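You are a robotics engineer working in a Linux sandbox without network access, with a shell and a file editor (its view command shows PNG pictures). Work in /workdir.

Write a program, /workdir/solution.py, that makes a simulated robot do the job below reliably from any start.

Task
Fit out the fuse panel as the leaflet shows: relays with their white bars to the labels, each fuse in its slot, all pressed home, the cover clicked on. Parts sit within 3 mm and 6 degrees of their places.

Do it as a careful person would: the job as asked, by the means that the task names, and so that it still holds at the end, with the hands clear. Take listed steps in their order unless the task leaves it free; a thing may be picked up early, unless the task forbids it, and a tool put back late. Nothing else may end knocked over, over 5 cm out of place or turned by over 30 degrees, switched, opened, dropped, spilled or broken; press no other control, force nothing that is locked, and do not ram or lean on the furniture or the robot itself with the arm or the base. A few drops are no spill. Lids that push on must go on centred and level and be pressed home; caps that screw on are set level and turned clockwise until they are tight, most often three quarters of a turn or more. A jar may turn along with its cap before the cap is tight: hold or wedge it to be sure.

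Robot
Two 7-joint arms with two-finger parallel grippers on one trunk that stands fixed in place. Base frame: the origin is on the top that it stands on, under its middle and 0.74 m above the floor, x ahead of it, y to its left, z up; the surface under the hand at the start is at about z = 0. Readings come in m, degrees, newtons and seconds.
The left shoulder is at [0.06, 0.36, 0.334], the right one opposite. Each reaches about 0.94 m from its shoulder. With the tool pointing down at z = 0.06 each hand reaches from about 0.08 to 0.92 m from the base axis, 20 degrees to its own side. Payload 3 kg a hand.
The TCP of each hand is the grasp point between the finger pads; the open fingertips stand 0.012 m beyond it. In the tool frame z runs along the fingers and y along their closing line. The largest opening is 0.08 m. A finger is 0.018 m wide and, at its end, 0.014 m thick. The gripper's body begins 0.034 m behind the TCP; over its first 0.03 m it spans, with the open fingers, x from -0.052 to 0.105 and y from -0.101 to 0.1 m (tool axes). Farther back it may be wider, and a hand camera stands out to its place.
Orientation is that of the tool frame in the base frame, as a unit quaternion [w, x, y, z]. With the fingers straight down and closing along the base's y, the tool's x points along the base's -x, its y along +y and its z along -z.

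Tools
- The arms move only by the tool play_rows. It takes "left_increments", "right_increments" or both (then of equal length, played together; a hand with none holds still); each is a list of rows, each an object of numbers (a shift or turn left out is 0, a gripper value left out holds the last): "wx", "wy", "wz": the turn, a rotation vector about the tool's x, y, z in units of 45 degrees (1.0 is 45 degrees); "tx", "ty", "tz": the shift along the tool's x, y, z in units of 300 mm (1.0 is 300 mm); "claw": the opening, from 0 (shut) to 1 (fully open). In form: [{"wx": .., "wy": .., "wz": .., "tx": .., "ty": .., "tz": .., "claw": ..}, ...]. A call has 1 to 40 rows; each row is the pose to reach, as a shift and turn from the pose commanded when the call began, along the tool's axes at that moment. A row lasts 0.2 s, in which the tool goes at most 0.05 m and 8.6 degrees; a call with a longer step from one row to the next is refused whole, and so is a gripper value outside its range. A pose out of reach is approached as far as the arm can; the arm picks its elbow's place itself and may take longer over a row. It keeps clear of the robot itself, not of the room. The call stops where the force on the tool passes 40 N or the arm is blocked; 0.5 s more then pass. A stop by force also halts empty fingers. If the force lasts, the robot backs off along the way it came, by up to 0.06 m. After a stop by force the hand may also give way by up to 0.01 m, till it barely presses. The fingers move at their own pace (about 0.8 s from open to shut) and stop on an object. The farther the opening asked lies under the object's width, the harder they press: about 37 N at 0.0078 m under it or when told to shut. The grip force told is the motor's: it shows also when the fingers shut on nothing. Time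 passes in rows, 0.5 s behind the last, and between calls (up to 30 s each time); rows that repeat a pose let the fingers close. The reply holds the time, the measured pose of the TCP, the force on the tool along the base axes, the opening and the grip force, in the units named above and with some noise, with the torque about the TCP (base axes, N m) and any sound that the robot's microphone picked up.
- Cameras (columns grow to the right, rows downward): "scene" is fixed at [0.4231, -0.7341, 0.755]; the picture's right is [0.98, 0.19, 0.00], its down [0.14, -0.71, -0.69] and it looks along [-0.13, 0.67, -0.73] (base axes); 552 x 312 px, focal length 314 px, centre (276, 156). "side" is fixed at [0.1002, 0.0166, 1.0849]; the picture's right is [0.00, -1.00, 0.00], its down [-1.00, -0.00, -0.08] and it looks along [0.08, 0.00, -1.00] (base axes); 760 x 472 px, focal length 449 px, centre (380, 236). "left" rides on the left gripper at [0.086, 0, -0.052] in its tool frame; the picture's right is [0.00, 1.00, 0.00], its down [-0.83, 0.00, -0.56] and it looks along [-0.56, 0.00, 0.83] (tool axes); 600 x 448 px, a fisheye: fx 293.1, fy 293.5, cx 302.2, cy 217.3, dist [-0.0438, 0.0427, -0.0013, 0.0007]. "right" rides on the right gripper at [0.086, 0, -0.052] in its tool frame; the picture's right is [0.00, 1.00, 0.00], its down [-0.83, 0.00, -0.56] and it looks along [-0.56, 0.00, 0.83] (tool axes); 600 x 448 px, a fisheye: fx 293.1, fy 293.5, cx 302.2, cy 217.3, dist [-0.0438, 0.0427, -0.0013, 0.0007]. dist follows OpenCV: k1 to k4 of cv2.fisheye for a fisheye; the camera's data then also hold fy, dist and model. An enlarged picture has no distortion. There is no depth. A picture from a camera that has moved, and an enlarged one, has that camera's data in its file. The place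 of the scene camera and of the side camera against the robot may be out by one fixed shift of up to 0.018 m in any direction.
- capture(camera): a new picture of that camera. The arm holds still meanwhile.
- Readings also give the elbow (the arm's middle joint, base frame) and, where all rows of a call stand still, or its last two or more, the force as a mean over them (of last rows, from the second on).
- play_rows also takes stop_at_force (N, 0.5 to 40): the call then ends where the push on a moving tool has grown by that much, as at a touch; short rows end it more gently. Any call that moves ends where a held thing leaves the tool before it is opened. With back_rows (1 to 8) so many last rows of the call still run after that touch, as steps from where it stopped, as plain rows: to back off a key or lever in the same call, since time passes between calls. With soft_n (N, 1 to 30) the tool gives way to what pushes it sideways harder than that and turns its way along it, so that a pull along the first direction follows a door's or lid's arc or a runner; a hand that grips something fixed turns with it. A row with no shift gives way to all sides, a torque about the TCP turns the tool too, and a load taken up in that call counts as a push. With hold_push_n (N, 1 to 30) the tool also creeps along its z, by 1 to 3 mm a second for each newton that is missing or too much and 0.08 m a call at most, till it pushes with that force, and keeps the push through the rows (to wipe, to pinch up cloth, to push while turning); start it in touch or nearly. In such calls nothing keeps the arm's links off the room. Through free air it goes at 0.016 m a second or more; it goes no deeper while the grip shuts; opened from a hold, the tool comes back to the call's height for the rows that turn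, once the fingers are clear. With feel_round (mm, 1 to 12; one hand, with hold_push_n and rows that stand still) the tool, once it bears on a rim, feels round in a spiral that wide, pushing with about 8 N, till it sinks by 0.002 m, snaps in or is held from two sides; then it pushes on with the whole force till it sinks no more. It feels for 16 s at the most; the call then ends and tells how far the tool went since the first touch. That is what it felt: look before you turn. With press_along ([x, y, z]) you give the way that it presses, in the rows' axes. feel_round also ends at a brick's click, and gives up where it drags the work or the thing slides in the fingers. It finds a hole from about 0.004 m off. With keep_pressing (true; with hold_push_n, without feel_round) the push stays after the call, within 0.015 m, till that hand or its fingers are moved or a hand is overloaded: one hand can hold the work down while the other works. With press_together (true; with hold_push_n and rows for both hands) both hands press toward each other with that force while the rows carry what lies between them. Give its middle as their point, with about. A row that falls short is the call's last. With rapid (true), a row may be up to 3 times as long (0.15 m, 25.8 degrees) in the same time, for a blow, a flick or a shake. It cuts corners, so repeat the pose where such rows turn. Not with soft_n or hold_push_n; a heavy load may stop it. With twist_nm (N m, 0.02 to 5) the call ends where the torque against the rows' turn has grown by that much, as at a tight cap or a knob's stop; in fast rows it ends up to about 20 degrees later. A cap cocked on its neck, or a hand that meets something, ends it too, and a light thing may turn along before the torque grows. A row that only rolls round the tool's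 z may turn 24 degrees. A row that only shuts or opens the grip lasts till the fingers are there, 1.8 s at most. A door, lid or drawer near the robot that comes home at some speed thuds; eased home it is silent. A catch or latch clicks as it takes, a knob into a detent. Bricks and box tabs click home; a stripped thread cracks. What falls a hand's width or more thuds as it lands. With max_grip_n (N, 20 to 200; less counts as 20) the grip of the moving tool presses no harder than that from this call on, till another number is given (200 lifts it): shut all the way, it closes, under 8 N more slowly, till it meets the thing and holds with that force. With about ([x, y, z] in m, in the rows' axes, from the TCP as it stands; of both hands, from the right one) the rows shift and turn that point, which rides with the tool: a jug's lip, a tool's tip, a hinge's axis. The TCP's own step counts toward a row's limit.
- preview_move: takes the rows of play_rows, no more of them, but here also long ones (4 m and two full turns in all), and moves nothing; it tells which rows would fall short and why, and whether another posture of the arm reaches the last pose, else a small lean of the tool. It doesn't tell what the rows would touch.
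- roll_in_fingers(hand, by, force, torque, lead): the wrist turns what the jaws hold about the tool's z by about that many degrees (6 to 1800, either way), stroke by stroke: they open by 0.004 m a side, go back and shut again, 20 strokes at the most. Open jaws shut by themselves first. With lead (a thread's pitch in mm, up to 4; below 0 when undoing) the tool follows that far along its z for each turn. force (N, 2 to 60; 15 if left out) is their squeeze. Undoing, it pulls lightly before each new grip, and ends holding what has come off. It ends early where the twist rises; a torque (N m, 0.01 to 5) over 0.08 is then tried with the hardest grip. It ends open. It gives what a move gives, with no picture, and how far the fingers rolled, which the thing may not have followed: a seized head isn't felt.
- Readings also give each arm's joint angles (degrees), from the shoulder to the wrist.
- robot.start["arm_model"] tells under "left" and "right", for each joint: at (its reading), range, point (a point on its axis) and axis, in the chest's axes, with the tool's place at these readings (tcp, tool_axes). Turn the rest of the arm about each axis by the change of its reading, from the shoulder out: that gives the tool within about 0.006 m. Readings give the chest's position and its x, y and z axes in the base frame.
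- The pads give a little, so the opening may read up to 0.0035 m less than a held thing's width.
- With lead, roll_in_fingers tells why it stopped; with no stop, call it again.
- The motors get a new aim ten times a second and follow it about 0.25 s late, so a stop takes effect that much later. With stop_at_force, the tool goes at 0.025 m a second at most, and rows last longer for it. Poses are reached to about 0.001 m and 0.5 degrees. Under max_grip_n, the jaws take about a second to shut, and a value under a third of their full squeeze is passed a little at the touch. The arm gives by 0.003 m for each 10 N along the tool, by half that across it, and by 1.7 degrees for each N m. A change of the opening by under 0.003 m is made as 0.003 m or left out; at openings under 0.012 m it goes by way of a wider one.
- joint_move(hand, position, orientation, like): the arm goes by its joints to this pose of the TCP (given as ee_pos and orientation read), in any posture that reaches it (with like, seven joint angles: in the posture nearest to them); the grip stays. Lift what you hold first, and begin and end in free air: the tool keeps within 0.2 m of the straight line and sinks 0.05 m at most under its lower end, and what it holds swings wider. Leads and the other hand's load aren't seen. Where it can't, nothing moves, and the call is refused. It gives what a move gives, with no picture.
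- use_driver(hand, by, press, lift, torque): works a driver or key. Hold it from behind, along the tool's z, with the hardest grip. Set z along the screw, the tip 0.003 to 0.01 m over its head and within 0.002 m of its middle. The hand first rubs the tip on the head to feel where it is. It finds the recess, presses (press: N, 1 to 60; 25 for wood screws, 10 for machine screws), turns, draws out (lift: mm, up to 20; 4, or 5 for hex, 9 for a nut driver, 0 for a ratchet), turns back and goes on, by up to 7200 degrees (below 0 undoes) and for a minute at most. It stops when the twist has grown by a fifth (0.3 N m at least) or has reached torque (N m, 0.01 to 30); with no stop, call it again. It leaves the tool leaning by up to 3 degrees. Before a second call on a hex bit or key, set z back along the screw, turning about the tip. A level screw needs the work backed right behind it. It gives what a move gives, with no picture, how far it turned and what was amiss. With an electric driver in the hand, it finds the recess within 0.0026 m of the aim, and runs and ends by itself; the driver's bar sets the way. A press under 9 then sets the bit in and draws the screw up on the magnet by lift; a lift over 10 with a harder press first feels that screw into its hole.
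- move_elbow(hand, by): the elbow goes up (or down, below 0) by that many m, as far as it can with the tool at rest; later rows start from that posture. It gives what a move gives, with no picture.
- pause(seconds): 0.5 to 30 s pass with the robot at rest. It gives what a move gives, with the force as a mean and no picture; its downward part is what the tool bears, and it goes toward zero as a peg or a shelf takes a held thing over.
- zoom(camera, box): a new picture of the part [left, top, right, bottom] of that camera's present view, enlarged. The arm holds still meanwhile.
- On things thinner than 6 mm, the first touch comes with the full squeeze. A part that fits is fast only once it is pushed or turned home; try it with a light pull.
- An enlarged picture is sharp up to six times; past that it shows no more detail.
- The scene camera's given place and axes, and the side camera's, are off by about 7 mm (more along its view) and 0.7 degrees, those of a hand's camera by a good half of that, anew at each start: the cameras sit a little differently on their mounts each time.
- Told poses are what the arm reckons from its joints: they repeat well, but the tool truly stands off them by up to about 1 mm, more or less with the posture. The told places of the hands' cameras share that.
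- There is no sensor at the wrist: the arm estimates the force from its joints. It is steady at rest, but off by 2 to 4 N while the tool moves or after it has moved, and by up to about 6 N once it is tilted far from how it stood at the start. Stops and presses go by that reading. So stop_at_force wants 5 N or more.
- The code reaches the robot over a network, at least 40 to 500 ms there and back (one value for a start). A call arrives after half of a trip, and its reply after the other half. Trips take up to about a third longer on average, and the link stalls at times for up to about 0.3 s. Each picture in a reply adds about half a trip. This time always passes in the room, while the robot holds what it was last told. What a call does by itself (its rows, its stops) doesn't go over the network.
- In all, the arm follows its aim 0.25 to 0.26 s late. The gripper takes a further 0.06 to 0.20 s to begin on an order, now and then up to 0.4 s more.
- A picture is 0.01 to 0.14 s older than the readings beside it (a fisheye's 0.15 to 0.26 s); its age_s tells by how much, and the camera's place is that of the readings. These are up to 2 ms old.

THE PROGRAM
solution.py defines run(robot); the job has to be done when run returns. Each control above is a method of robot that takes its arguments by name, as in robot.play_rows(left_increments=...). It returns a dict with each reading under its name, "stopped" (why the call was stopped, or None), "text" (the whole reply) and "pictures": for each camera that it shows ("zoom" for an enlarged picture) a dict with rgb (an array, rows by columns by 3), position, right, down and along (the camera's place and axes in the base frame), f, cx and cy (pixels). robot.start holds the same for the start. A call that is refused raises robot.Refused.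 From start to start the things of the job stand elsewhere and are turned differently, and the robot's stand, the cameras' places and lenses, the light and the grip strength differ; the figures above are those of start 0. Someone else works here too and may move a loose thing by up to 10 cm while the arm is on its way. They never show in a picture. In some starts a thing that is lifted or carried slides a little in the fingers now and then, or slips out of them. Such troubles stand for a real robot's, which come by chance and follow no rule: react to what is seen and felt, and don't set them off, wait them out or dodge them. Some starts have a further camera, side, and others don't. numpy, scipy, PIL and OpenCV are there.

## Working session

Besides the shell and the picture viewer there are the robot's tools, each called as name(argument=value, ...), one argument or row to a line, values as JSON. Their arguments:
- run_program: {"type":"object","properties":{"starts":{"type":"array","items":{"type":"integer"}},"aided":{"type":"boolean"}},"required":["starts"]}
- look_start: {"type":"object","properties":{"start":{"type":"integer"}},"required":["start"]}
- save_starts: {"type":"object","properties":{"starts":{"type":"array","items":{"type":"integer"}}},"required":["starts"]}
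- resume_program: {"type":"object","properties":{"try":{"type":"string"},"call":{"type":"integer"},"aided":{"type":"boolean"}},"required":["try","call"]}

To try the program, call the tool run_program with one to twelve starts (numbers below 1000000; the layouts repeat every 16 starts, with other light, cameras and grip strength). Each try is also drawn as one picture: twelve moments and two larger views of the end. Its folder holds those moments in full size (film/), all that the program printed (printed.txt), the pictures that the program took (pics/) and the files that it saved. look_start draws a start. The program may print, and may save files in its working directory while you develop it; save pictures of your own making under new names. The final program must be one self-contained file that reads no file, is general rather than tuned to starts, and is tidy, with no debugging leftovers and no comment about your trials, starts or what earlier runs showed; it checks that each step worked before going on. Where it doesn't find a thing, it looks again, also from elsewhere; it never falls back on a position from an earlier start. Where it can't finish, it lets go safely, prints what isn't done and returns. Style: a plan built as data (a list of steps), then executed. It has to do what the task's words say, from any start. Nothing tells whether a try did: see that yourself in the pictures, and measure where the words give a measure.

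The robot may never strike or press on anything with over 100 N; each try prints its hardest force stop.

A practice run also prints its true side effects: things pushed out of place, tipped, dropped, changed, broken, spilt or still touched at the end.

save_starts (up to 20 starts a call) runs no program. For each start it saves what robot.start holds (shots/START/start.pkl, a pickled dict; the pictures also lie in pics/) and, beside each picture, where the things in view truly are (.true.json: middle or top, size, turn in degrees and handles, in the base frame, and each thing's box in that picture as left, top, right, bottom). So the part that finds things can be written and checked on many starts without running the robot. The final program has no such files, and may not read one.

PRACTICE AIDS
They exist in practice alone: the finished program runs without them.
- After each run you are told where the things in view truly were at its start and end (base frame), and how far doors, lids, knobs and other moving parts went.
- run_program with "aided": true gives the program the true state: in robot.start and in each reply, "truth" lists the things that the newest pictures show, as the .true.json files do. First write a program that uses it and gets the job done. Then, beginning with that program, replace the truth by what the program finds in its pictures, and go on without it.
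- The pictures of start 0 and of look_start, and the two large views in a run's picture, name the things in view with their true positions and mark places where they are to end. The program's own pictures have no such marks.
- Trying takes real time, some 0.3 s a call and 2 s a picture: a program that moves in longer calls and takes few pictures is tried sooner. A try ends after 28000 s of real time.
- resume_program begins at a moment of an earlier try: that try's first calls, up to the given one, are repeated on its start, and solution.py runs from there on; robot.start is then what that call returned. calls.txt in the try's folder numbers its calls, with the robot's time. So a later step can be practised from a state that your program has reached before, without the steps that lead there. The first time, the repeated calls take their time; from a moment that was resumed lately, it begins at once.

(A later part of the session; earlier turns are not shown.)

```bash
cd /workdir && cat src/60_job.py
```

```text
# ---------------------------------------------------------------- doing the job

HOLDER_SPOTS = [(x * MM, y * MM, 0) for y in (0, 56, -56) for x in (12, -55)]
HANDLE_GRIPS = [(cost, tool_down((0, 0, tip_drop(tilt) + 1.8 * MM), yaw, tilt)) for yaw in (0, 180)
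                for cost, tilt in ((0, 15), (0.15, 0), (0.3, 30), (0.5, -15), (1, 45), (1, -25))]
COVER_SEATS = [COVER_SEAT @ turn("z", yaw) for yaw in (90, -90)]
COVER_BALLS = np.array([(x, y, -21, 26) for x in np.linspace(-82, 82, 5) for y in (-40, 0, 40)]) * MM
PART_BALLS = np.array([[0, 0, -5, 25]]) * MM
NUDGES = np.array([(0, 0, 0), (0, 0, 0), (0, 1, 0), (0, -1, 0), (1, 0, 0), (-1, 0, 0)]) * 0.8 * MM
HOVER, OVER_PANEL = 0.095, 0.075
TOUCH, PUSHES = 7, (17, 24, 30, 36)
HARD = 3

# What a hand holds (a part, or None for the cover), its pose in the tool frame, and how it is held.
Hold = namedtuple("Hold", "hand part pose way")
ANYHOW, BY_SIDE, BY_HEAD = range(3)


def cheapest(ways):
    """The way with the least cost, which is its first item; None if there is no possible one."""
    return min((way for way in ways if np.isfinite(way[0])), key=lambda way: way[0], default=None)


class Job:
    """The steps of the job. Each may be called again after it has raised Trouble."""

    def __init__(self, robot):
        self.scene = Scene(robot)
        self.rig = self.scene.rig
        self.hold, self.troubles_with_hold = None, 0
        self.meeting = None
        self.cover_clicked = False

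    # ---- looking round

    def draw_back(self):
        for hand in HANDS:
            x, _, z = self.rig.aim[hand][:3, 3]
            self.rig.slide(hand, raised(self.rig.aim[hand], max(0.36 - z, 0)), 0.045)
            self.rig.slide(hand, shift(min(0.42 - x, 0)) @ self.rig.aim[hand], 0.045)

    def survey(self):
        self.scene.survey()
        self.scene.find_parts(self.scene.survey_views, 12)

    # ---- holding

    def take_hold(self, hold):
        """Note what is held, so that the arm's ways leave room for it."""
        self.hold = hold
        self.rig.load = {hand: np.zeros((0, 4)) for hand in HANDS}
        if hold is not None:
            self.rig.load[hold.hand] = placed_balls(hold.pose, PART_BALLS if hold.part else COVER_BALLS)

    def drop_hold(self):
        """Note that the hand is empty, and where its load was last."""
        self.scene.lost_at = self.rig.pose(self.hold.hand) @ self.hold.pose
        self.take_hold(None)

    def check_hold(self):
        hand, part, _, _ = self.hold
        if self.rig.opening(hand) < 4 * MM:
            self.drop_hold()
            raise Trouble(f"{part or 'the cover'} is not in the {hand} hand")

    def measure_hold(self):
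        hand, part, held, _ = self.hold
        self.check_hold()
        self.take_hold(self.hold._replace(pose=self.scene.part_in_hand(hand, part.kind, held)))
        return self.hold.pose

    def carry(self, poses):
        self.check_hold()
        try:
            self.rig.travel(self.hold.hand, poses)
        finally:
            self.check_hold()

    def let_go(self):
        self.rig.grip(self.hold.hand, self.rig.opening(self.hold.hand) + 9 * MM)
        self.drop_hold()

    def effort_down(self, hand, tool, height=HOVER):
        return self.rig.effort(hand, [raised(tool, height), tool])

    def take(self, hand, tool, part, pose, way):
        """From above, grip the thing that rests at `pose`, and lift it."""
        rig, scene = self.rig, self.scene
        try:
            rig.slide(hand, raised(tool, max(0.066 - tool[2, 3] + FINGERTIP, 0.02)), 0.02)
            rig.slide(hand, tool, 0.005, hold=1, stop_at_force=TOUCH)
            if norm(rig.pose(hand)[:3, 3] - tool[:3, 3]) > 2.5 * MM:
                raise Trouble(f"the fingers were stopped short of {part or 'the cover'}")
            rig.grip(hand, 0)
            DEBUG("picked", None, (hand, rig.opening(hand)))
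            held = inv(rig.pose(hand)) @ pose
            if part is None:
                scene.cover = None
            else:
                scene.loose.remove(part)
                across = apply(held, part.kind.corners)[:, 1]
                held = shift(y=-(across.max() + across.min()) / 2) @ held
            self.take_hold(Hold(hand, part, held, way))
            self.troubles_with_hold = 0
        finally:
            rig.slide(hand, raised(tool, HOVER), 0.014)
        self.check_hold()

    # ---- choosing a hand and a grasp

    def seats(self, kind, slot, held):
        """The tool's poses that have a part, held at `held`, home in its slot."""
        return [self.scene.panel @ slot @ kind.seat @ way @ inv(held) for way in kind.turns]

    def best_seat(self, hand, kind, slot, held):
        """The cost and index of the easiest of those poses; the camera should look over empty slots."""
        costs = []
        for tool in self.seats(kind, slot, held):
            behind = apply(tool, [23 * MM, 0, 13 * MM])
            taken = any(norm(part.pose[:3, 3] - behind) < 10 * MM for part in self.scene.seated)
            costs.append(self.effort_down(hand, tool, OVER_PANEL) + 0.4 * taken)
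        return min(costs), int(np.argmin(costs))

    def ways_to_pass(self, part, slot):
        """The costs, hands and grasps that easily take a part straight to the other hand."""
        doubt = 1.5 * MM * sum(part.setbacks.values())
        for grasp in grasps(part, grown(self.scene.boxes(part), doubt), True)[:1]:
            held = inv(head_grasp(inv(grasp.tool) @ part.pose, 90 * part.pinched))
            seating = {hand: self.best_seat(OTHER[hand], part.kind, slot, held)[0] for hand in HANDS}
            for hand in HANDS:
                taking = grasp.cost + part.setbacks[hand, BY_SIDE] + self.effort_down(hand, grasp.tool)
                if grasp.cost < 1.2 and taking < 2.5 and seating[hand] <= min(seating.values()) + 1.2:
                    yield taking + seating[hand], part, hand, grasp

    def way_to_lift(self, part, more_boxes=()):
        """The cost, hand and grasp for taking a part up anyhow."""
        ways, tried = [], []
        doubt = MM * sum(part.setbacks[hand, ANYHOW] for hand in HANDS)
        boxes = [*self.scene.boxes(part), *more_boxes]
        for grasp in grasps(part, grown(boxes, min(doubt, 1.4 * MM)), False) or grasps(part, boxes, False):
            if len(tried) > 14 or any(grasp.cost > way[0] for way in ways):
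                break
            if not any(np.allclose(grasp.tool[:3, :3], other, atol=0.01) for other in tried):
                tried.append(grasp.tool[:3, :3])
                ways += [(grasp.cost + self.effort_down(hand, grasp.tool) + part.setbacks[hand, ANYHOW], hand, grasp)
                         for hand in HANDS]
        return cheapest(ways)

    def lifting_cost(self, part, more_boxes=()):
        way = self.way_to_lift(part, more_boxes)
        return np.inf if way is None else way[0]

    def way_to_drag(self, part):
        """The cost, hand, tool's pose, opening and shift for drawing a part away, with that of lifting it there."""
        boxes, start = self.scene.boxes(part), part.pose
        floor = apply(start, part.kind.corners)[:, 2].min()
        starts = [(cost + self.rig.effort(hand, [backed(tool, HOVER), tool]), cost, hand, tool, opening)
                  for cost, tool, opening in touches(part, boxes) for hand in HANDS]
        ways = []
        for pull in pulls(part, boxes):
            part.pose = shift(*pull) @ start
            lifting = min(self.lifting_cost(part), 9 - 20 * norm(pull)) + 5 * norm(pull)
            part.pose = start
            for least, cost, hand, tool, opening in sorted(starts, key=lambda way: way[0])[:16]:
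                path = [backed(tool, HOVER), tool, shift(*pull) @ tool, shift(*pull) @ backed(tool, HOVER)]
                tools = np.vstack([np.linspace(a, b, 12) for a, b in zip(path, path[1:])])
                if all(lifting + least < way[0] for way in ways) and clearance(tools, opening, boxes, floor).min() > MM:
                    ways.append((lifting + cost + self.rig.effort(hand, path), hand, tool, opening, pull))
        return cheapest(ways)

    # ---- picking up and laying down

    def hover(self, part, hand, above, tool, opening):
        """Go above a pose of the tool at a part, and look again; gives the pose that fits what is seen."""
        rig, scene = self.rig, self.scene
        rig.travel(hand, [above, tool])
        rig.grip(hand, opening)
        in_part = inv(part.pose) @ tool
        if not scene.look_again(hand, part):
            scene.forget(part)
            raise Trouble(f"{part} isn't where it was")
        tool, floor = part.pose @ in_part, apply(part.pose, part.kind.corners)[:, 2].min()
        for other in scene.loose:
            if other is not part and clearance(tool[None], opening, other.boxes(), floor)[0] < 5 * MM:
                scene.look_again(hand, other)
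        if clearance(tool[None], opening, scene.boxes(part), floor)[0] < 0:
            raise Trouble(f"{part} lies nearer to its neighbours than it seemed")
        return tool

    def pick(self, part, hand, grasp, way):
        part.setbacks[hand, way] += 1
        tool = self.hover(part, hand, raised(grasp.tool, HOVER), grasp.tool, grasp.opening)
        self.take(hand, tool, part, part.pose, way)
        part.setbacks[hand, way] -= 1

    def drag(self, part, hand, tool, opening, pull):
        """Draw a part along, with the fingertips pressed on its top."""
        rig = self.rig
        part.drags += 1
        tool = self.hover(part, hand, backed(tool, HOVER), tool, opening)
        rig.slide(hand, backed(raised(tool, 4 * MM), 0.03), 0.02)
        rig.slide(hand, raised(tool, 4 * MM), 0.005, stop_at_force=TOUCH)
        rig.slide(hand, raised(rig.aim[hand], -6.5 * MM), 0.001, hold=2)
        DEBUG("drag", None, (rig.force(hand), rig.pose(hand)[2, 3] - tool[2, 3]))
        rig.slide(hand, shift(*pull) @ rig.aim[hand], 0.004, hold=1, stop_at_force=3 * TOUCH)
        DEBUG("drag", None, (rig.force(hand), rig.pose(hand)[:3, 3] - tool[:3, 3]))
        rig.slide(hand, backed(rig.aim[hand], HOVER), 0.014)
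        self.find_again(part, part.pose[:3, 3] + pull, hand)

    def find_again(self, part, place, hand):
        """List a part anew that this hand has left at that place."""
        scene = self.scene
        scene.loose = [other for other in scene.loose if other is not part]
        found = scene.identify(self.rig.look(hand, place, 0.045), place, [part.kind], 14 * MM)
        if found is None:
            scene.lost_at = shift(*place)
            raise Trouble(f"{part} isn't seen where it was left")
        part.pose, part.setbacks = found.pose, Counter()
        scene.loose.append(part)

    def poses_to_lay_a_part(self):
        """The tool's poses that have the held part lying on a free spot of the holder, the best first."""
        hand, part, held, _ = self.hold
        opening = self.rig.opening(hand) + 9 * MM
        spots = [spot for spot in apply(self.scene.holder, HOLDER_SPOTS)
                 if all(norm(other.pose[:2, 3] - spot[:2]) > 0.052 for other in self.scene.loose)]
        for (_, tilt), spot, yaw in itertools.product(laying_tilts(part.kind, held)[:12], spots,
                                                      (90 * SIDE[hand], -90 * SIDE[hand], 180)):
            R = tool_down((0, 0, 0), 0, tilt) @ rotation_of(held)
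            tool = part.kind.resting(spot, HOLDER_TOP, spun(R, yaw - heading(-R[:3, 2]))) @ inv(held)
            tool = raised(tool, max(0.3 * MM, HOLDER_TOP + MM - apply(tool, finger_points(opening))[:, 2].min()))
            if clearance(tool[None], opening, self.scene.boxes(), HOLDER_TOP)[0] > 3 * MM:
                yield tool

    def poses_to_lay_the_cover(self):
        """The tool's poses that have the cover on the holder or, while parts need that, in the open nearby."""
        scene, (hand, _, held, _) = self.scene, self.hold
        if len(scene.seated) == len(FITTINGS):
            return [raised(scene.holder, COVER_TOP - MM) @ turn("z", yaw) @ inv(held) for yaw in (90, -90, 0, 180)]
        below = levelled(self.rig.pose(hand) @ held, COVER_TOP - MM)
        spots = [shift(*step) @ below for step in grid(0.15, 0.03)]
        spots = [T for T in spots if T[0, 3] > 0.12 and abs(T[1, 3] - scene.panel[1, 3]) < 0.45]
        rooms = [(box_gap(scene.boxes(), placed_balls(T, COVER_BALLS)[None])[0], T) for T in spots]
        return [T @ inv(held) for room, T in sorted(rooms, key=lambda pair: -pair[0]) if room > 0.01]

    def lay_down(self):
        """Lay down what is held: a part on its side, the cover on its rim."""
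        rig = self.rig
        hand, part, held, _ = self.hold
        tools = self.poses_to_lay_a_part() if part else self.poses_to_lay_the_cover()
        tool = next((tool for tool in tools if self.effort_down(hand, tool) < 2), None)
        if tool is None:
            raise Trouble(f"there is no room to lay down {part or 'the cover'}")
        self.carry([raised(tool, HOVER), tool])
        try:
            rig.slide(hand, raised(tool, 0.025), 0.02)
            rig.slide(hand, tool, 0.003, hold=1, stop_at_force=TOUCH)
            self.check_hold()
            self.let_go()
        finally:
            rig.slide(hand, raised(tool, HOVER), 0.02)
        if part:
            self.find_again(part, (tool @ held)[:3, 3], hand)

    def free(self, part):
        """Lay a part on the holder.

        Where that is hard, a neighbour goes there or the part is drawn into the open; at worst the cover makes way.
        """
        way = self.way_to_lift(part)
        if way is None or way[0] > HARD:
            for other in self.scene.loose:
                close = other is not part and norm(other.pose[:3, 3] - part.pose[:3, 3]) < 0.06
                other_way = close and self.way_to_lift(other)
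                if other_way and other_way[0] <= HARD:
                    part, way = other, other_way
                    break
            else:
                dragging = self.way_to_drag(part)
                if dragging and (way is None or dragging[0] + 1 + 2 * part.drags < way[0]):
                    DEBUG("restage", None, ("the DRA " + str(part)[4:], dragging[1], dragging[0], dragging[4], way and way[0], dragging[3]))
                    return self.drag(part, *dragging[1:])
        if way is not None:
            DEBUG("restage", None, (str(part), way[1], way[0], way[2].cost))
            self.pick(part, *way[1:], ANYHOW)
        elif near(placed(self.scene.cover, COVER_BOXES), part.pose[:3, 3], 0.13):
            self.take_the_cover(0)
        else:
            self.scene.forget(part)
            raise Trouble(f"{part} can't be taken")
        self.lay_down()

    def clear_the_panels_edge(self):
        """Move the parts that the filled panel would be in the way of."""
        full = placed(self.scene.panel, FULL_PANEL.boxes)

        def hemmed_in(part):
            return (near(full, part.pose[:3, 3], 0.13)
                    and self.lifting_cost(part, full) > max(min(self.lifting_cost(part), HARD) + 0.3, 2))
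< truncated lines 300-369 >
...       self.check_hold()
            pose, roll = self.scene.part_on_offer(taker, part.kind, tool @ inv(grasp))
            grasp = inv(roll) @ grasp
            tool = pose @ grasp
            rig.slide(taker, tool, 0.005, hold=1, stop_at_force=TOUCH)
            self.check_hold()
            if norm(rig.pose(taker)[:3, 3] - tool[:3, 3]) > 2.5 * MM:
                raise Trouble(f"the {taker} hand was stopped short of {part}")
            if abs(rig.grip(taker, 0) - width) > 3 * MM:
                rig.grip(taker, width + 13 * MM)
                raise Trouble(f"the {taker} hand missed {part}")
        except Trouble:
            rig.slide(taker, backed(tool, 0.1), 0.02)
            raise
        DEBUG("took", None, (rig.opening(taker), rig.force(taker), rig.force(giver)))
        rig.grip(giver, rig.opening(giver) + 13 * MM)
        self.take_hold(Hold(taker, part, inv(grasp), BY_HEAD))
        rig.slide(giver, backed(rig.aim[giver], 0.1), 0.02)
        self.check_hold()

    # ---- pressing home

    def enter(self, hand, home, travel):
        """Line the tool up above `home`, and lower it a little past where its load enters, `travel` above home.

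        Gives the aim for home, making up for what the arm falls short, or None if the load doesn't enter.
        """
        rig, above = self.rig, raised(home, travel + 3 * MM)
        rig.slide(hand, above, 0.006, hold=2)
        self.check_hold()
        off = (above - rig.pose(hand))[:2, 3]
        if not alike(above, rig.pose(hand), 4 * MM, 3):
            raise Trouble(f"the {hand} arm falls short of its place over the panel")
        if norm(off) > 0.25 * MM:
            home = shift(*off) @ home
            rig.slide(hand, shift(*off) @ above, hold=2)
        rig.slide(hand, raised(home, travel - 5.5 * MM), 0.002, hold=2)
        self.check_hold()
        depth = home[2, 3] + travel - rig.pose(hand)[2, 3]
        DEBUG("entry", None, (off, depth, rig.force(hand), rig.read["stopped"]))
        return home if depth > 2.2 * MM else None

    def push(self, hand, home):
        """Push ever harder, by aiming below `home`, until a snap is heard; then ease off. Tells whether it was.

        The arm gives upward and outward, the more the further it reaches. A side load would jam the part,
        so the aim also moves toward the shoulder, and away from any side load that is left.
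        """
        rig, snaps = self.rig, self.rig.snaps
        inward, aside = FOOT_PLACES[HANDS.index(hand)] - home[:2, 3], np.zeros(2)
        for force in PUSHES:
            beyond = force * (0.2 + 0.68 * inward @ inward) * MM
            aim = shift(*aside + 0.45 * inward * (beyond + 2 * MM), -beyond) @ home
            stopped = rig.slide(hand, aim, 2 * MM, hold=3)["stopped"]
            DEBUG("push", None, (rig.force(hand), rig.pose(hand)[2, 3] - home[2, 3], rig.snaps - snaps, stopped))
            if stopped or rig.snaps > snaps:
                break
            aside += 0.2 * MM * rig.force(hand)[:2]
        rig.slide(hand, raised(home, rig.pose(hand)[2, 3] - home[2, 3]), 0.004)
        return rig.snaps > snaps

    def press_on(self, top, low_enough):
        """Press with shut fingers on a top that will have this pose when home.

        Tells whether it snapped, or else the fingers came down to less than `low_enough` above that.
        """
        rig = self.rig
        ways = [(cost, tool_down(raised(top, tip_drop(tilt))[:3, 3], heading(top[:3, 1]) + yaw + more, tilt))
                for cost, yaw, tilt in ((0, 0, 0), (0.5, 90, 0), (1, 0, 20), (1, 0, -20)) for more in (0, 180)]
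        way = cheapest((cost + self.effort_down(hand, tool, 0.06), hand, tool) for cost, tool in ways for hand in HANDS)
        if way is None:
            raise Trouble("no hand can press there")
        _, hand, home = way
        rig.travel(hand, [raised(home, 0.06), home])
        rig.grip(hand, 0)
        rig.slide(hand, raised(home, 15 * MM), 0.015)
        rig.slide(hand, raised(home, 4 * MM), 0.003)
        is_home = any(self.push(hand, home) or rig.pose(hand)[2, 3] < home[2, 3] + low_enough for _ in range(2))
        rig.slide(hand, raised(home, OVER_PANEL), 0.015)
        return is_home

    def line_up(self, slot, way, nudge):
        """Look at the held part and its slot from just above; the tool's pose that will have it home."""
        hand, part, held, _ = self.hold
        kind = part.kind
        self.rig.slide(hand, raised(self.seats(kind, slot, held)[way], kind.travel + 0.024), 0.015, hold=1)
        held = self.measure_hold()
        tool = self.seats(kind, slot, held)[way]
        boxes = placed(self.scene.panel, PANEL_BOXES) + [other.boxes()[0] for other in self.scene.seated]
        lowest = raised(tool, (kind.travel - 4 * MM) * part.pinched)
        if tool[2, 2] > -0.88 or clearance(lowest[None], self.rig.opening(hand) + 5 * MM, boxes, 0)[0] < 0:
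            self.take_hold(self.hold._replace(way=ANYHOW))
            raise Trouble(f"{part} has slid too far in the {hand} hand")
        seen = self.scene.slot_seen(hand, slot, placed(held, kind.shape.boxes))
        return shift(*apply(seen @ kind.seat, kind.tips + nudge) - apply(tool @ held, kind.tips)) @ tool

    def insert(self, slot):
        """Push the part that is held by its head into its slot, and let go. A pinched one is only started in."""
        rig, scene = self.rig, self.scene
        hand, part, held, _ = self.hold
        kind, seat, snaps = part.kind, scene.panel @ slot @ part.kind.seat, rig.snaps
        _, way = self.best_seat(hand, kind, slot, held)
        tool = self.seats(kind, slot, held)[way]
        self.carry([raised(tool, OVER_PANEL), tool])
        try:
            homes = (self.enter(hand, self.line_up(slot, way, nudge), kind.travel) for nudge in NUDGES)
            home = next((home for home in homes if home is not None), None)
            if home is None:
                raise Trouble(f"{part} doesn't enter its slot")
            if not part.pinched and not self.push(hand, home):
                off = inv(seat) @ rig.pose(hand) @ self.measure_hold()
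                if norm(off[:2, 3]) > 3.5 * MM or off[2, 3] > kind.travel - 2.5 * MM:
                    raise Trouble(f"{part} didn't go into its slot")
            self.let_go()
        except Trouble:
            if self.hold is not None and self.hold.way == BY_HEAD and self.troubles_with_hold:
                rig.unreached[hand].append(tool)
            raise
        finally:
            rig.slide(hand, raised(rig.aim[hand], 0.03), 0.01)
            rig.slide(hand, raised(tool, OVER_PANEL), 0.02)
        height = scene.height_in_slot(rig.look(hand, seat[:3, 3], 0.03), kind, slot)
        if height is None and rig.snaps == snaps:
            raise Trouble(f"{part} isn't seen in its slot")
        part.pose, part.home = seat, rig.snaps > snaps and (height is None or height < 3 * MM)
        scene.seated.append(part)
        scene.lost_at = None

    def part_in(self, kind, colour, slot):
        """The part in this slot, if any; one that was lost over it may have dropped in."""
        scene, seat = self.scene, self.scene.panel @ slot @ kind.seat
        part = next((part for part in scene.seated if np.allclose(part.pose, seat)), None)
        if part is None and scene.lost_at is not None and norm((scene.lost_at - seat)[:2, 3]) < 0.02:
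            views = scene.close_ups(seat[:3, 3], 0.04, 2)
            if any(scene.height_in_slot(view, kind, slot) is not None for view in views):
                part, scene.lost_at = Part(kind, seat, colour), None
                scene.seated.append(part)
        return part

    def fit(self, kind, colour, slot):
        if self.hold is not None and self.hold.way == ANYHOW:
            self.lay_down()
        if self.hold is None and self.part_in(kind, colour, slot) is None:
            self.fetch(kind, colour, slot)
        if self.hold is not None:
            if self.hold.way == BY_SIDE:
                self.pass_over()
            self.insert(slot)
        part = self.part_in(kind, colour, slot)
        part.home = part.home or self.press_on(part.pose @ shift(z=kind.half[2]), 3 * MM)
        if not part.home:
            raise Trouble(f"{part} doesn't go home")

    # ---- the cover

    def cover_seat(self, hand, held):
        """The cost and the cover's pose in the panel's frame for the easier way round."""
        return min(((self.effort_down(hand, self.scene.panel @ seat @ inv(held), OVER_PANEL), seat)
                    for seat in COVER_SEATS), key=lambda way: way[0])

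    def take_the_cover(self, most):
        """Take the cover by its handle; gives the cost of putting it on from that grip, which counts up to `most`."""
        rig, scene = self.rig, self.scene
        scene.locate_the_cover()
        ways = []
        for hand, (cost, grip) in itertools.product(HANDS, HANDLE_GRIPS):
            tool = scene.cover @ grip
            if clearance(tool[None], 0.04, scene.boxes(COVER_BOXES), 0)[0] > 5 * MM:
                seating = self.cover_seat(hand, inv(grip))[0]
                ways.append((cost + self.effort_down(hand, tool) + min(seating, most), seating, hand, grip))
        if cheapest(ways) is None:
            raise Trouble("the cover can't be taken")
        _, seating, hand, grip = cheapest(ways)
        DEBUG("direct", None, ("the cov er", hand, cheapest(ways)[0], np.degrees(np.arcsin(grip[2, 0])), seating))
        rig.travel(hand, [raised(scene.cover @ grip, HOVER), scene.cover @ grip])
        rig.grip(hand, 2 * HANDLE[1][1] + 20 * MM)
        scene.lost_at, scene.cover = scene.cover, scene.cover_near(rig.look(hand), scene.cover)
        if scene.cover is None or not alike(scene.cover, scene.lost_at, 0.02, 12):
            raise Trouble("the cover isn't where it was")
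        self.take(hand, scene.cover @ grip, None, scene.cover, ANYHOW)
        return seating

    def fetch_the_cover(self):
        """Take the cover; by way of the holder where no hand can both take it and put it on."""
        if self.take_the_cover(HARD) > HARD:
            self.lay_down()
            self.take_the_cover(np.inf)

    def line_up_the_cover(self, seat, height, nudge):
        """Look at the held cover and the panel from this height; the tool's pose that will have it home."""
        hand, _, held, _ = self.hold
        self.rig.slide(hand, raised(self.scene.panel @ seat @ inv(held), height), 0.01, hold=2)
        self.check_hold()
        held, panel = self.scene.cover_over_panel(hand, held)
        self.take_hold(self.hold._replace(pose=held))
        return levelled(panel @ shift(*1.5 * nudge), panel[2, 3]) @ seat @ inv(held)

    def put_the_cover_on(self):
        rig, snaps = self.rig, self.rig.snaps
        hand, _, held, _ = self.hold
        _, seat = self.cover_seat(hand, held)
        tool = self.scene.panel @ seat @ inv(held)
        self.carry([raised(tool, OVER_PANEL), tool])
        try:
            self.line_up_the_cover(seat, 0.045, NUDGES[0])
            homes = (self.enter(hand, self.line_up_the_cover(seat, 0.016, nudge), COVER_TRAVEL) for nudge in NUDGES)
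            home = next((home for home in homes if home is not None), None)
            if home is None:
                raise Trouble("the cover doesn't go over the panel's edge")
            self.push(hand, home)
            self.let_go()
            self.cover_clicked = rig.snaps > snaps
        except Trouble:
            if self.hold is not None and self.troubles_with_hold:
                rig.unreached[hand].append(tool)
            raise
        finally:
            rig.slide(hand, raised(rig.aim[hand], 0.03), 0.01)
            rig.slide(hand, raised(tool, HOVER), 0.02)

    def cover_is_on(self):
        self.scene.locate_the_cover()
        return any(alike(self.scene.cover, self.scene.panel @ seat, 9 * MM, 3) for seat in COVER_SEATS)

    def close(self):
        if self.hold is None and not self.cover_is_on():
            self.fetch_the_cover()
        if self.hold is not None:
            self.put_the_cover_on()
        if not self.cover_is_on():
            raise Trouble("the cover doesn't sit on the panel")
        if not self.cover_clicked:
            top = self.scene.panel @ COVER_SEATS[0] @ shift(z=2 * HANDLE[1][2])
            self.cover_clicked = self.press_on(top, -np.inf)
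        if not self.cover_clicked:
            self.fetch_the_cover()
            raise Trouble("the cover didn't click")

    # ---- between and after the steps

    def recover(self):
        """After trouble: a thing that has given trouble twice is laid down, to be taken afresh."""
        if self.hold is not None:
            self.rig.call("pause", seconds=0.5)
            self.check_hold()
            self.troubles_with_hold += 1
            self.rig.park(OTHER[self.hold.hand])
            if self.troubles_with_hold > 1:
                self.lay_down()

    def clear_hands(self):
        if not all([self.rig.park(hand) for hand in HANDS]):
            raise Trouble("an arm has no way out")

    def let_go_safely(self):
        """Lay what is held on the holder, or else on what is under it, and take the hands away."""
        if self.hold is not None:
            attempt("lay down", self.lay_down)
        if self.hold is not None:
            hand, above = self.hold.hand, self.rig.aim[self.hold.hand]
            self.rig.slide(hand, raised(above, FINGERTIP - above[2, 3]), 0.01, stop_at_force=TOUCH)
            self.let_go()
            self.rig.slide(hand, above, 0.02)
        self.clear_hands()


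Step = namedtuple("Step", "name action arguments")
PLAN = ([Step("draw the hands back", Job.draw_back, ()),
         Step("find the things", Job.survey, ()),
         Step("clear the panel's edge", Job.clear_the_panels_edge, ())]
        + [Step(f"fit the {colour} {kind.name}", Job.fit, (kind, colour, slot)) for kind, colour, slot in FITTINGS]
        + [Step("put the cover on", Job.close, ()),
           Step("clear the hands", Job.clear_hands, ())])
ATTEMPTS = 20


def attempt(name, action, *arguments):
    """Run an action; tells whether it worked. A fit or a search that has nothing to go on counts as trouble too."""
    try:
        action(*arguments)
    except (Trouble, ValueError) as trouble:
        DEBUG("trouble", None, f"{name}: {trouble}" + ("" if isinstance(trouble, Trouble) else __import__("traceback").format_exc()))
        print(f"{name}: {trouble}")
        return False
    return True


def run(robot):
    job = Job(robot)
    for k, step in enumerate(PLAN):
        DEBUG("step", None, step.name, job)
        for _ in range(ATTEMPTS):
            if attempt(step.name, step.action, job, *step.arguments):
                break
            attempt("recover", job.recover)
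        else:
            attempt("let go", job.let_go_safely)
            print("Not done:", "; ".join(left.name for left in PLAN[k:]))
            return
    print("The panel is fitted out and closed.")
```

```bash
cd /workdir && sed -n 298,372p src/60_job.py
```

```text
            return (near(full, part.pose[:3, 3], 0.13)
                    and self.lifting_cost(part, full) > max(min(self.lifting_cost(part), HARD) + 0.3, 2))

        if self.hold is not None:
            self.lay_down()
        for _ in range(6):
            self.scene.find_all_parts()
            part = next(filter(hemmed_in, self.scene.loose), None)
            if part is None:
                break
            self.free(part)

    def fetch(self, kind, colour, slot):
        """Take up a part so that it can be passed on; to be pinched, if a hand across its width has no room."""
        across = inv(tool_down((0, 0, 13 * MM), 90))
        tight = kind is FUSE and all(self.best_seat(hand, kind, slot, across)[0] > HARD for hand in HANDS)
        for _ in range(5):
            self.scene.find_all_parts()
            parts = [part for part in self.scene.loose if part.kind is kind and part.colour == colour]
            for part in parts:
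                part.pinched = tight
            way = cheapest(way for part in parts for way in self.ways_to_pass(part, slot))
            if way is not None:
                DEBUG("direct", None, (str(way[1]), way[2], way[0], way[3].cost))
                return self.pick(*way[1:], BY_SIDE)
            self.free(min(parts, key=lambda part: sum(part.setbacks.values())))
        raise Trouble(f"no {colour} {kind.name} lies so that it can be passed on")

    # ---- passing from hand to hand

    def meeting_place(self):
        """Where the hands meet: low over the holder if they can, else near it."""
        def cost(place):
            poses = {hand: tool_down(place, 90 * SIDE[hand], -45) for hand in HANDS}
            efforts = [self.rig.effort(hand, [backed(pose, 0.08), pose]) for hand, pose in poses.items()]
            return 2 * norm(place[:2] - [x, y]) + sum(efforts)

        if self.meeting is None:
            x, y = self.scene.holder[:2, 3]
            self.meeting = min((np.array([x + ahead, across, 0.135]) for ahead in (0.02, 0.07)
                                for across in (y, y - 0.05, y + 0.05, y / 2, 0)), key=cost)
        return self.meeting

    def hold_out(self):
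        """Offer the held part's head to the other hand; gives that hand's pose in the part's frame."""
        rig = self.rig
        giver, part, held, _ = self.hold
        meeting = tool_down(self.meeting_place(), -90 * SIDE[giver], -55 if part.pinched else -45)
        offer = meeting @ inv(head_grasp(held)) @ inv(held)
        self.carry([backed(offer, 0.09), offer])
        rig.slide(giver, offer)
        held = self.measure_hold()
        fingers = apply(inv(held), finger_points(rig.opening(giver)))
        beside = np.abs(fingers @ head_grasp(held)[:3, 0]) < 13 * MM
        highest = part.kind.half[2] - 6 * MM
        tips = highest if part.pinched else max([*fingers[beside, 2] + 2.3 * MM, -2 * MM])
        if tips > highest or abs(rig.opening(giver) - 2 * part.kind.half[0]) > 3 * MM:
            self.take_hold(self.hold._replace(way=ANYHOW))
            raise Trouble(f"{part} sits badly in the {giver} hand")
        return head_grasp(held, -90 * SIDE[giver] * part.pinched, tips + FINGERTIP)

    def pass_over(self):
        """The other hand takes the part by its head."""
        rig, grasp = self.rig, self.hold_out()
        giver, part, held, _ = self.hold
        taker, width = OTHER[giver], 2 * part.kind.half[int(part.pinched)]
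        tool = rig.pose(giver) @ held @ grasp
        rig.grip(taker, width + 13 * MM)
        rig.travel(taker, [backed(tool, 0.07), tool], make_room=False)
        try:
            rig.slide(taker, backed(tool, 0.03), 0.02, hold=1)
            self.check_hold()
            pose, roll = self.scene.part_on_offer(taker, part.kind, tool @ inv(grasp))
            grasp = inv(roll) @ grasp
            tool = pose @ grasp
```

```bash
cd /workdir && cat src/50_scene.py
```

```text
# ---------------------------------------------------------------- finding the things

OVERVIEWS = [[(0.36, y) for y in (0.40, 0.13, -0.40, -0.13)],
             [(0.25, 0.27), (0.42, 0.0), (0.42, 0.45), (0.25, -0.27), (0.42, -0.5)],
             [(0.42, 0.27), (0.22, 0.1), (0.42, -0.27), (0.22, -0.1)]]
LEVEL = [5 * MM, 5 * MM, MM, 0.2, 0.2, 3]
OUTLOOKS = [(180, 34), (180, 12), (90, 15), (-90, 15), (0, 20), (135, 25), (-135, 25), (45, 20), (-45, 20),
            (0, 2), (35, 2), (-35, 2)]


class Scene:
    """What is known of the things on the table, and the looking that keeps it up to date."""

    def __init__(self, robot):
        self.rig = Rig(robot, self.boxes)
        self.panel = self.holder = self.cover = None
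        self.surroundings, self.clutter = UNSEEN_ROOM, []
        self.loose, self.seated = [], []
        self.survey_views, self.false_spots, self.lost_at = [], [], None
        self.overviews_taken = 0

    def boxes(self, without=None):
        boxes = ROBOT_POST + ARM_FEET + self.surroundings + self.clutter
        for T, own in ((self.panel, PANEL_BOXES), (self.holder, HOLDER.boxes), (self.cover, COVER_BOXES)):
            boxes = boxes + (placed(T, own) if T is not None and own is not without else [])
        return boxes + [b for part in self.loose + self.seated if part is not without for b in part.boxes()]

    def blockers(self, view, without=None):
        return grown(view.hand_boxes, 1.5 * MM) + grown(self.boxes(without), -0.5 * MM)

    def overviews(self):
        """Whole pictures from above, each time from other places."""
        views = []
        for x, y in OVERVIEWS[self.overviews_taken % len(OVERVIEWS)]:
            hand = "left" if y >= 0 else "right"
            self.rig.park(OTHER[hand])
            try:
                self.rig.travel(hand, [looking_at(np.array([x, y, 0]), 180, 34, 0.43)])
            except Trouble as trouble:
                print("No overview from here:", trouble)
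                continue
            views.append(self.rig.look(hand))
        self.overviews_taken += 1
        if not views:
            raise Trouble("no overview could be taken")
        return views

    def sees(self, hand, target, radius):
        """Whether the hand's camera has a steep and open view of the place."""
        camera = self.rig.camera(hand)
        way = camera.eye - target
        if not 0.15 < norm(way) < 0.55 or way[2] < 0.82 * norm(way):
            return False
        around = target + grid(0.7 * radius, 0.7 * radius)
        other = self.rig.balls(OTHER[hand], self.rig.joints(OTHER[hand])[None])[0]
        blockers = self.rig.hand_boxes() + [(shift(*ball[:3]), np.full(3, ball[3])) for ball in other[UPPER_ARM:PALM]]
        return camera.shows(camera.pixels(around), 12).all() and not hidden(blockers, camera.eye, around).any()

    def outlooks(self, target, radius):
        """Bring a camera to bear on a place, from ever other sides; gives the hand each time."""
        hands = sorted(HANDS, key=lambda hand: -SIDE[hand] * target[1])
        yield from [hand for hand in hands if self.sees(hand, target, radius)][:1]
        for yaw, tilt in OUTLOOKS:
            pose = looking_at(target, yaw, tilt, 0.36)
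            for hand in hands:
                if norm(self.rig.camera(hand).eye - (pose @ CAMERA_MOUNT)[:3, 3]) < 0.08:
                    break
                if self.rig.effort(hand, [pose]) < 1.3:
                    try:
                        self.rig.travel(hand, [pose])
                    except Trouble:
                        continue
                    if self.sees(hand, target, radius / 4):
                        yield hand
                    break

    def close_ups(self, target, radius, most):
        """Enlarged pictures of a place, one after another, from different sides."""
        return (self.rig.look(hand, target, radius) for hand in itertools.islice(self.outlooks(target, radius), most))

    # ---- the large things

    def find_the_panel(self, views):
        guesses = [raised(T, PANEL_TOP) @ turn("z", yaw) for T in grey_rectangles(views) for yaw in (90, -90)]
        light = mosaic(views, PANEL_TOP)[..., 0]

        def label_contrast(T):
            lines = apply(T, [[(x, y, 0) for y in np.linspace(-0.08, 0.08, 30)] for x in (-0.046, -0.02)])
            values = sample(light, (lines[..., 1::-1] - CHART[0, 0, ::-1]) / CELL)
            return np.median(values[0] - values[1])

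        for T in sorted(guesses, key=lambda T: abs(label_contrast(T @ turn("z", 180))) - label_contrast(T))[:3]:
            for view in self.close_ups(T[:3, 3], 0.13, 2):
                share, pose = find_panel(view, PANEL, T, 18 * MM, view.hand_boxes)
                DEBUG("find_panel", view, (share, T[:3, 3]), PANEL, pose, view.hand_boxes)
                if share > 0.8:
                    return pose
        raise Trouble("the panel was not found")

    def calibrate(self, panel):
        """Look at the panel from all round with each hand, and work out how the cameras sit."""
        seen = []
        for hand in HANDS:
            self.rig.park(OTHER[hand])
            for yaws in ((180, 150, -150), (90, 120), (0, 45), (-90, -120)):
                poses = (looking_at(panel[:3, 3], yaw * SIDE[hand], tilt, 0.25) for yaw in yaws for tilt in (5, 30))
                pose = next((pose for pose in poses if self.rig.effort(hand, [pose]) < 1.3), None)
                if pose is None:
                    continue
                try:
                    self.rig.travel(hand, [pose])
                except Trouble:
                    continue
                view = self.rig.look(hand, panel[:3, 3], 0.115)
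                share, found = find_panel(view, PANEL, panel, 20 * MM, view.hand_boxes)
                if share > 0.8:
                    seen.append((hand, view.told, inv(view.camera) @ found))
            if sum(h == hand for h, _, _ in seen) < 2:
                raise Trouble(f"the {hand} camera has too few views of the panel")

        def unpack(v):
            level = shift(v[0], v[1], PANEL_TOP) @ turn("z", np.degrees(v[2]))
            return level, dict(zip(HANDS, v[3:15].reshape(2, 6))), dict(zip(HANDS, v[15:].reshape(2, 3)))

        def misses(v):
            level, fixes, offsets = unpack(v)
            views = [untwist(inv(shift(*offsets[h]) @ level) @ told @ twist(fixes[h]) @ found)
                     for h, told, found in seen]
            return np.r_[np.ravel(views / np.repeat([0.5 * MM, 0.003], 3)),
                         v[3:15] / np.tile(np.repeat([5 * MM, 0.008], 3), 2), v[15:] / (0.7 * MM)]

        guess = np.r_[panel[:2, 3], np.radians(heading(panel[:3, 0])), np.zeros(18)]
        self.panel, fixes, _ = unpack(least_squares(misses, guess, loss="soft_l1", x_scale=MM).x)
        self.rig.camera_fix = {hand: twist(fixes[hand]) for hand in HANDS}

    def find_the_holder(self, views):
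        for T in wooden_rectangles(views):
            for view in self.close_ups(T[:3, 3], 0.14, 3):
                poses = [T @ turn("z", yaw + more) for yaw in range(0, 360, 90) for more in np.arange(-6, 6.1, 1.5)]
                share, pose = match(view, HOLDER, poses, grid(16 * MM, 2 * MM), LEVEL, view.hand_boxes)
                DEBUG("holder", view, (share, untwist(inv(T) @ pose)), HOLDER, pose, view.hand_boxes)
                if share > 0.6:
                    self.holder = levelled(pose, HOLDER_TOP)
                    return
        if self.holder is None:
            raise Trouble("the holder was not found")

    def cover_near(self, view, T):
        """The cover's pose if it is seen near T; it may also rest on something, or lean on it."""
        blockers = grown(view.hand_boxes, MM)
        poses = [spun(T, yaw) for yaw in np.arange(-6, 6.1, 1.5)]
        fits = [match(view, COVER, poses, grid(16 * MM, 2 * MM), LEVEL, blockers)]
        if fits[0][0] < 0.8:
            poses = [spun(pose, yaw) for pose in [T] + tipped(T, (8, 16, 24)) for yaw in range(-12, 13, 4)]
            fits.append(match_aloft(view, COVER, poses, 0.04, blockers, 5))
            for doubt, angle in ((16 * MM, 4), (6 * MM, 1.5)):
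                pose = fits[-1][1]
                fits.append(match_aloft(view, COVER, [pose] + tipped(pose, [angle]), doubt, blockers, 5))
        share, pose = best_of(fits)
        DEBUG("cover", view, ([f[0] for f in fits], pose[:3, 3], untwist(inv(T) @ pose)), COVER, pose, blockers)
        return pose if share > 0.65 else None

    def find_the_cover(self, guesses):
        for T in guesses:
            for view in self.close_ups(T[:3, 3], 0.16, 3):
                self.cover = self.cover_near(view, T)
                if self.cover is not None:
                    return True
        return False

    def search_for_the_cover(self, views):
        guesses = [raised(T, self.level_at(T[:3, 3]) + COVER_TOP) for T in grey_rectangles(views)]
        if not self.find_the_cover(sorted(guesses, key=lambda T: norm(T[:2, 3] - self.panel[:2, 3]) < 0.06)[:4]):
            raise Trouble("the cover was not found")

    def locate_the_cover(self):
        """Find the cover if its place isn't known: first round where it was left or lost, then all over the table."""
        if self.cover is None:
            level = self.level_at(self.lost_at[:3, 3]) + COVER_TOP
            if not self.find_the_cover([levelled(self.lost_at, min(level, self.lost_at[2, 3]))]):
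                self.search_for_the_cover(self.overviews())

    def survey(self):
        """Find the panel, calibrate the cameras on it, and find the other large things."""
        self.survey_views += self.overviews()
        views = self.survey_views
        if self.panel is None:
            self.calibrate(self.find_the_panel(views))
        for view in views:
            view.camera = view.told @ self.rig.camera_fix[view.hand]
        self.find_the_holder(views)
        self.search_for_the_cover(views)
        self.surroundings = (placed(shift(*self.panel[:2, 3]), ROOM_ROUND_PANEL) + leaflet_boxes(views)
                             + tray_boxes(views))
        self.clutter = clutter_boxes(oddness(views, self.boxes()))

    # ---- the parts

    def tops(self):
        """The boxes on which a part may lie, other than the table."""
        things = ((self.holder, HOLDER.boxes), (self.panel, PANEL_BOXES), (self.cover, COVER_BOXES))
        return [placed(T, boxes)[0] for T, boxes in things if T is not None]

    def level_at(self, place):
        """The height of what a part would lie on at this place."""
        return max([middle[2, 3] + half[2] for middle, half in self.tops()
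                    if distance_to([(middle, half)], np.r_[place[:2], middle[2, 3]]) < 0], default=0.0)

    def identify(self, view, place, kinds, reach):
        """The part that lies within reach of this place, if one is seen: on its side, else anyhow, else leaning."""
        level = self.level_at(place)
        blockers = near(self.blockers(view), np.r_[place[:2], level], 0.06) + view.hand_boxes

        def resting(kind, place, rests, reach):
            poses = [kind.resting(place, level, turn("z", yaw) @ rest) for rest in rests for yaw in range(0, 360, 6)]
            return (*match(view, kind.shape, poses, grid(reach, MM), None, blockers), kind)

        def leaning(kind, T):
            T = shift(*(view.eye - T[:3, 3]) / norm(view.eye - T[:3, 3]) * 12 * MM) @ T
            poses = [spun(pose, yaw) for pose in [T] + tipped(T, (15, 30, 45)) for yaw in (-12, 0, 12)]
            _, T = match_aloft(view, kind.shape, poses, 16 * MM, blockers, 6)
            share, T = match_aloft(view, kind.shape, [T] + tipped(T, (5, 10)), 6 * MM, blockers, 6)
            sunk, to_eye = max(-apply(T, kind.corners)[:, 2].min(), 0), view.eye - T[:3, 3]
            return share - 0.12, shift(*to_eye * sunk / to_eye[2]) @ T, kind

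        fits = [resting(kind, place, kind.rests[:1], reach) for kind in kinds]
        if best_of(fits)[0] < 0.78:
            fits += [resting(kind, place, kind.rests[1:], reach) for kind in kinds]
        if 0.28 < best_of(fits)[0] < 0.78:
            _, pose, kind = best_of(fits)
            fits.append(resting(kind, pose[:3, 3], kind.rests, 6 * MM))
        if 0.28 < best_of(fits)[0] < 0.7:
            fits += [leaning(kind, pose) for _, pose, kind in sorted(fits, key=lambda fit: -fit[0])[:3]]
        share, pose, kind = best_of(fits)
        in_sight, in_all = (len(kind.shape.outline(view, pose, boxes)[0]) for boxes in (blockers, ()))
        DEBUG("identify", view, ([(round(f[0], 2), f[2].name[0]) for f in fits], pose[:3, 3].round(3).tolist(), in_sight, in_all, colour_of(view, kind, pose, blockers)), kind, pose, blockers)
        if share < 0.55 or in_sight < 0.45 * in_all:
            return None
        return Part(kind, pose, colour_of(view, kind, pose, blockers))

    def examine(self, place, kinds):
        """Look closely at a place, from other sides too while it isn't clear, and list the part that lies there."""
        middle = np.r_[place[:2], self.level_at(place) + 8 * MM]
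        for k, view in enumerate(self.close_ups(middle, 0.048, 4)):
            part = self.identify(view, place, kinds, 17 * MM)
            if part is None and (k or not hidden(self.boxes(), view.eye, middle + grid(0.02, 0.02)).any()):
                break
            if part is not None and part.colour is not None:
                if all(norm(part.pose[:3, 3] - other.pose[:3, 3]) > 12 * MM for other in self.loose + self.seated):
                    self.loose.append(part)
                    return
                break
        self.false_spots.append(place[:2])

    def forget(self, part):
        """Strike a part off the list, so that it is looked for anew."""
        self.loose.remove(part)
        self.lost_at = part.pose

    def stock(self):
        return Counter((part.kind, part.colour) for part in self.loose + self.seated)

    def missing(self):
        return list(WANTED - self.stock())

    def likely_places(self, views):
        """The odd spots in these pictures, the likeliest for a missing part first."""
        spots = [(merit - 0.25 * (top is not None), place) for top in [None] + self.tops()
                 for merit, place in odd_spots(oddness(views, self.boxes(), top))]
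        if self.lost_at is not None:
            spots += [(0.15, place[:2]) for place in self.lost_at[:3, 3] + grid(0.03, 0.03)]

        def doubt(spot):
            merit, place = spot
            if self.lost_at is None:
                astray = max(0, abs(place[1] - self.holder[1, 3] + 0.1) - 0.4)
            else:
                astray = min(norm(place - self.lost_at[:2, 3]), 0.4)
            return 2 * astray + 0.4 * sum(norm(place - other) < 0.02 for other in self.false_spots) - merit

        return [place for _, place in sorted(spots, key=doubt)
                if distance_to(self.surroundings[:len(ROOM_ROUND_PANEL)], np.r_[place, 0.01]) > 0.02]

    def find_parts(self, views, spare):
        """Examine odd spots until all the parts are listed, but at most `spare` more than parts are missing."""
        surplus = self.stock() - WANTED
        self.loose = [part for part in self.loose if (part.kind, part.colour) not in surplus]
        places, count = self.likely_places(views), sum((WANTED - self.stock()).values())
        for place in sorted(places[:count], key=lambda place: place[1]) + places[count:count + spare]:
            kinds = [kind for kind in (FUSE, RELAY) if any(kind is wanted for wanted, _ in self.missing())]
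            if kinds and all(distance_to(part.boxes(), np.r_[place, part.pose[2, 3]]) > 5 * MM for part in self.loose):
                self.examine(place, kinds)

    def find_all_parts(self):
        """Look for the parts that are missing: first round where one was lost, then all over the table."""
        self.locate_the_cover()
        if self.missing() and self.lost_at is not None:
            for hand in itertools.islice(self.outlooks(np.r_[self.lost_at[:2, 3], 0.02], 0.1), 2):
                self.find_parts([self.rig.look(hand)], 1)
                if not self.missing():
                    break
        if self.missing():
            views = self.overviews()
            self.find_the_holder(views)
            self.find_parts(views, 10)
        if self.missing():
            raise Trouble("not found: " + ", ".join(f"a {colour} {kind.name}" for kind, colour in self.missing()))
        self.lost_at = None

    # ---- close looks from where a hand is

    def look_again(self, hand, part):
        """Bring a resting part's pose up to date; tells whether it was seen where it should be."""
        view = self.rig.look(hand, apply(part.pose, [0, 0, -5 * MM]), 0.036)
        blockers = self.blockers(view, part)
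        share, pose = match(view, part.kind.shape, [spun(part.pose, yaw) for yaw in range(-9, 10, 3)],
                            grid(6 * MM, 0.6 * MM), None, blockers)
        DEBUG("hover", view, (share, untwist(inv(part.pose) @ pose)), part.kind, pose, blockers)
        if share < 0.5 or colour_of(view, part.kind, pose, blockers) not in (None, part.colour):
            return False
        part.pose = spun(shift(*(pose - part.pose)[:2, 3]) @ part.pose, heading((pose @ inv(part.pose))[:3, 0]))
        return True

    def in_hand(self, view, shape, held, rolls, step):
        """The share of edges found and a held thing's pose; it may have slid on the pads and turned between them."""
        blockers = grown(view.hand_boxes, 0.5 * MM)

        def fit(held, rolls, pitches, doubt):
            poses = [view.tool @ spun(held, pitch * step, "y") @ roll for pitch in pitches for roll in rolls]
            share, pose = match_aloft(view, shape, poses, doubt, blockers)
            held = inv(view.tool) @ pose
            return share * (distance_to(placed(held, shape.boxes), np.array([0, 0, 4 * MM])) < 9 * MM), held

        fits = [fit(held, rolls[:1], range(-2, 3), 4 * MM)]
        for middle, enough in ((0, 0.8), (-12, 0.75), (12, 0.75), (-24, 0.6), (24, 0.6)):
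            if best_of(fits)[0] < enough:
                _, rough = fit(held, rolls, middle + 1.7 * np.arange(-3, 4), 12 * MM)
                fits.append(fit(rough, rolls, range(-2, 3), 4 * MM))
        DEBUG("in_hand", view, ([f[0] for f in fits], untwist(inv(held) @ best_of(fits)[1])), shape, view.tool @ best_of(fits)[1], blockers)
        return best_of(fits)

    def part_in_hand(self, hand, kind, held):
        """A held part's pose in the tool frame."""
        view = self.rig.look(hand, apply(self.rig.pose(hand) @ held, [0, 0, -6 * MM]), 0.034)
        share, held = self.in_hand(view, kind.shape, held, kind.rolls if abs(held[2, 2]) < 0.7 else kind.rolls[:1], 3)
        if share < 0.55:
            raise Trouble(f"the {kind.name} can't be made out in the {hand} hand")
        return held

    def part_on_offer(self, hand, kind, pose):
        """The pose of the part that the other hand holds out, and by how much it is rolled against `pose`."""
        view = self.rig.look(hand, apply(pose, [0, 0, -3 * MM]), 0.032)
        blockers = grown(view.hand_boxes, MM)
        fits = [(*match_aloft(view, kind.shape, [pose @ roll], 6 * MM, blockers), roll) for roll in kind.rolls]
        share, found, roll = best_of(fits)
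        DEBUG("taker", view, ([f[0] for f in fits], untwist(inv(pose @ roll) @ found)), kind, found, blockers)
        if share < 0.6:
            raise Trouble(f"the {hand} hand can't make out the {kind.name}")
        return found, roll

    def slot_seen(self, hand, slot, carried):
        """A slot's pose as this hand's camera has it, looking past the carried boxes."""
        view = self.rig.look(hand, (self.panel @ slot)[:3, 3], 0.062)
        parts = [part.boxes()[0] for part in self.seated + self.loose]
        blockers = grown(view.hand_boxes + placed(view.tool, carried) + parts, 1.5 * MM)
        share, panel = find_panel(view, PANEL, self.panel, 4 * MM, blockers)
        DEBUG("panel", view, (share, untwist(inv(self.panel @ slot) @ panel @ slot)), PANEL, panel, blockers)
        if share < 0.6:
            raise Trouble("the slot can't be made out")
        return panel @ slot

    def height_in_slot(self, view, kind, slot):
        """How far a part stands above its seat in this slot; None if no such part is seen there."""
        seat = self.panel @ slot @ kind.seat
        blockers = [b for b in self.blockers(view) if norm(b[0][:3, 3] - seat[:3, 3]) > 0.02]
        poses = [raised(seat, height) for height in np.arange(-2, 12) * MM]
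        share, pose = match(view, kind.shape, poses, grid(2 * MM, 0.5 * MM), [MM, MM, 3 * MM, 1, 1, 1], blockers)
        DEBUG("in_slot", view, (share, untwist(inv(seat) @ pose)), kind, pose, blockers)
        return pose[2, 3] - seat[2, 3] if share > 0.6 else None

    def cover_over_panel(self, hand, held):
        """The held cover's pose in the tool frame, and the panel's pose as seen through it."""
        view = self.rig.look(hand)
        share, held = self.in_hand(view, COVER, held, [np.eye(4)], 1.5)
        if share < 0.55:
            raise Trouble("the cover can't be made out in the hand")
        blockers = grown(view.hand_boxes + placed(view.tool @ held, [HANDLE]), MM)
        share, panel = find_panel(view, FULL_PANEL, self.panel, 4 * MM, blockers)
        DEBUG("cover_panel", view, (share, untwist(inv(self.panel) @ panel)), FULL_PANEL, panel, blockers)
        return held, panel if share > 0.45 else self.panel
```

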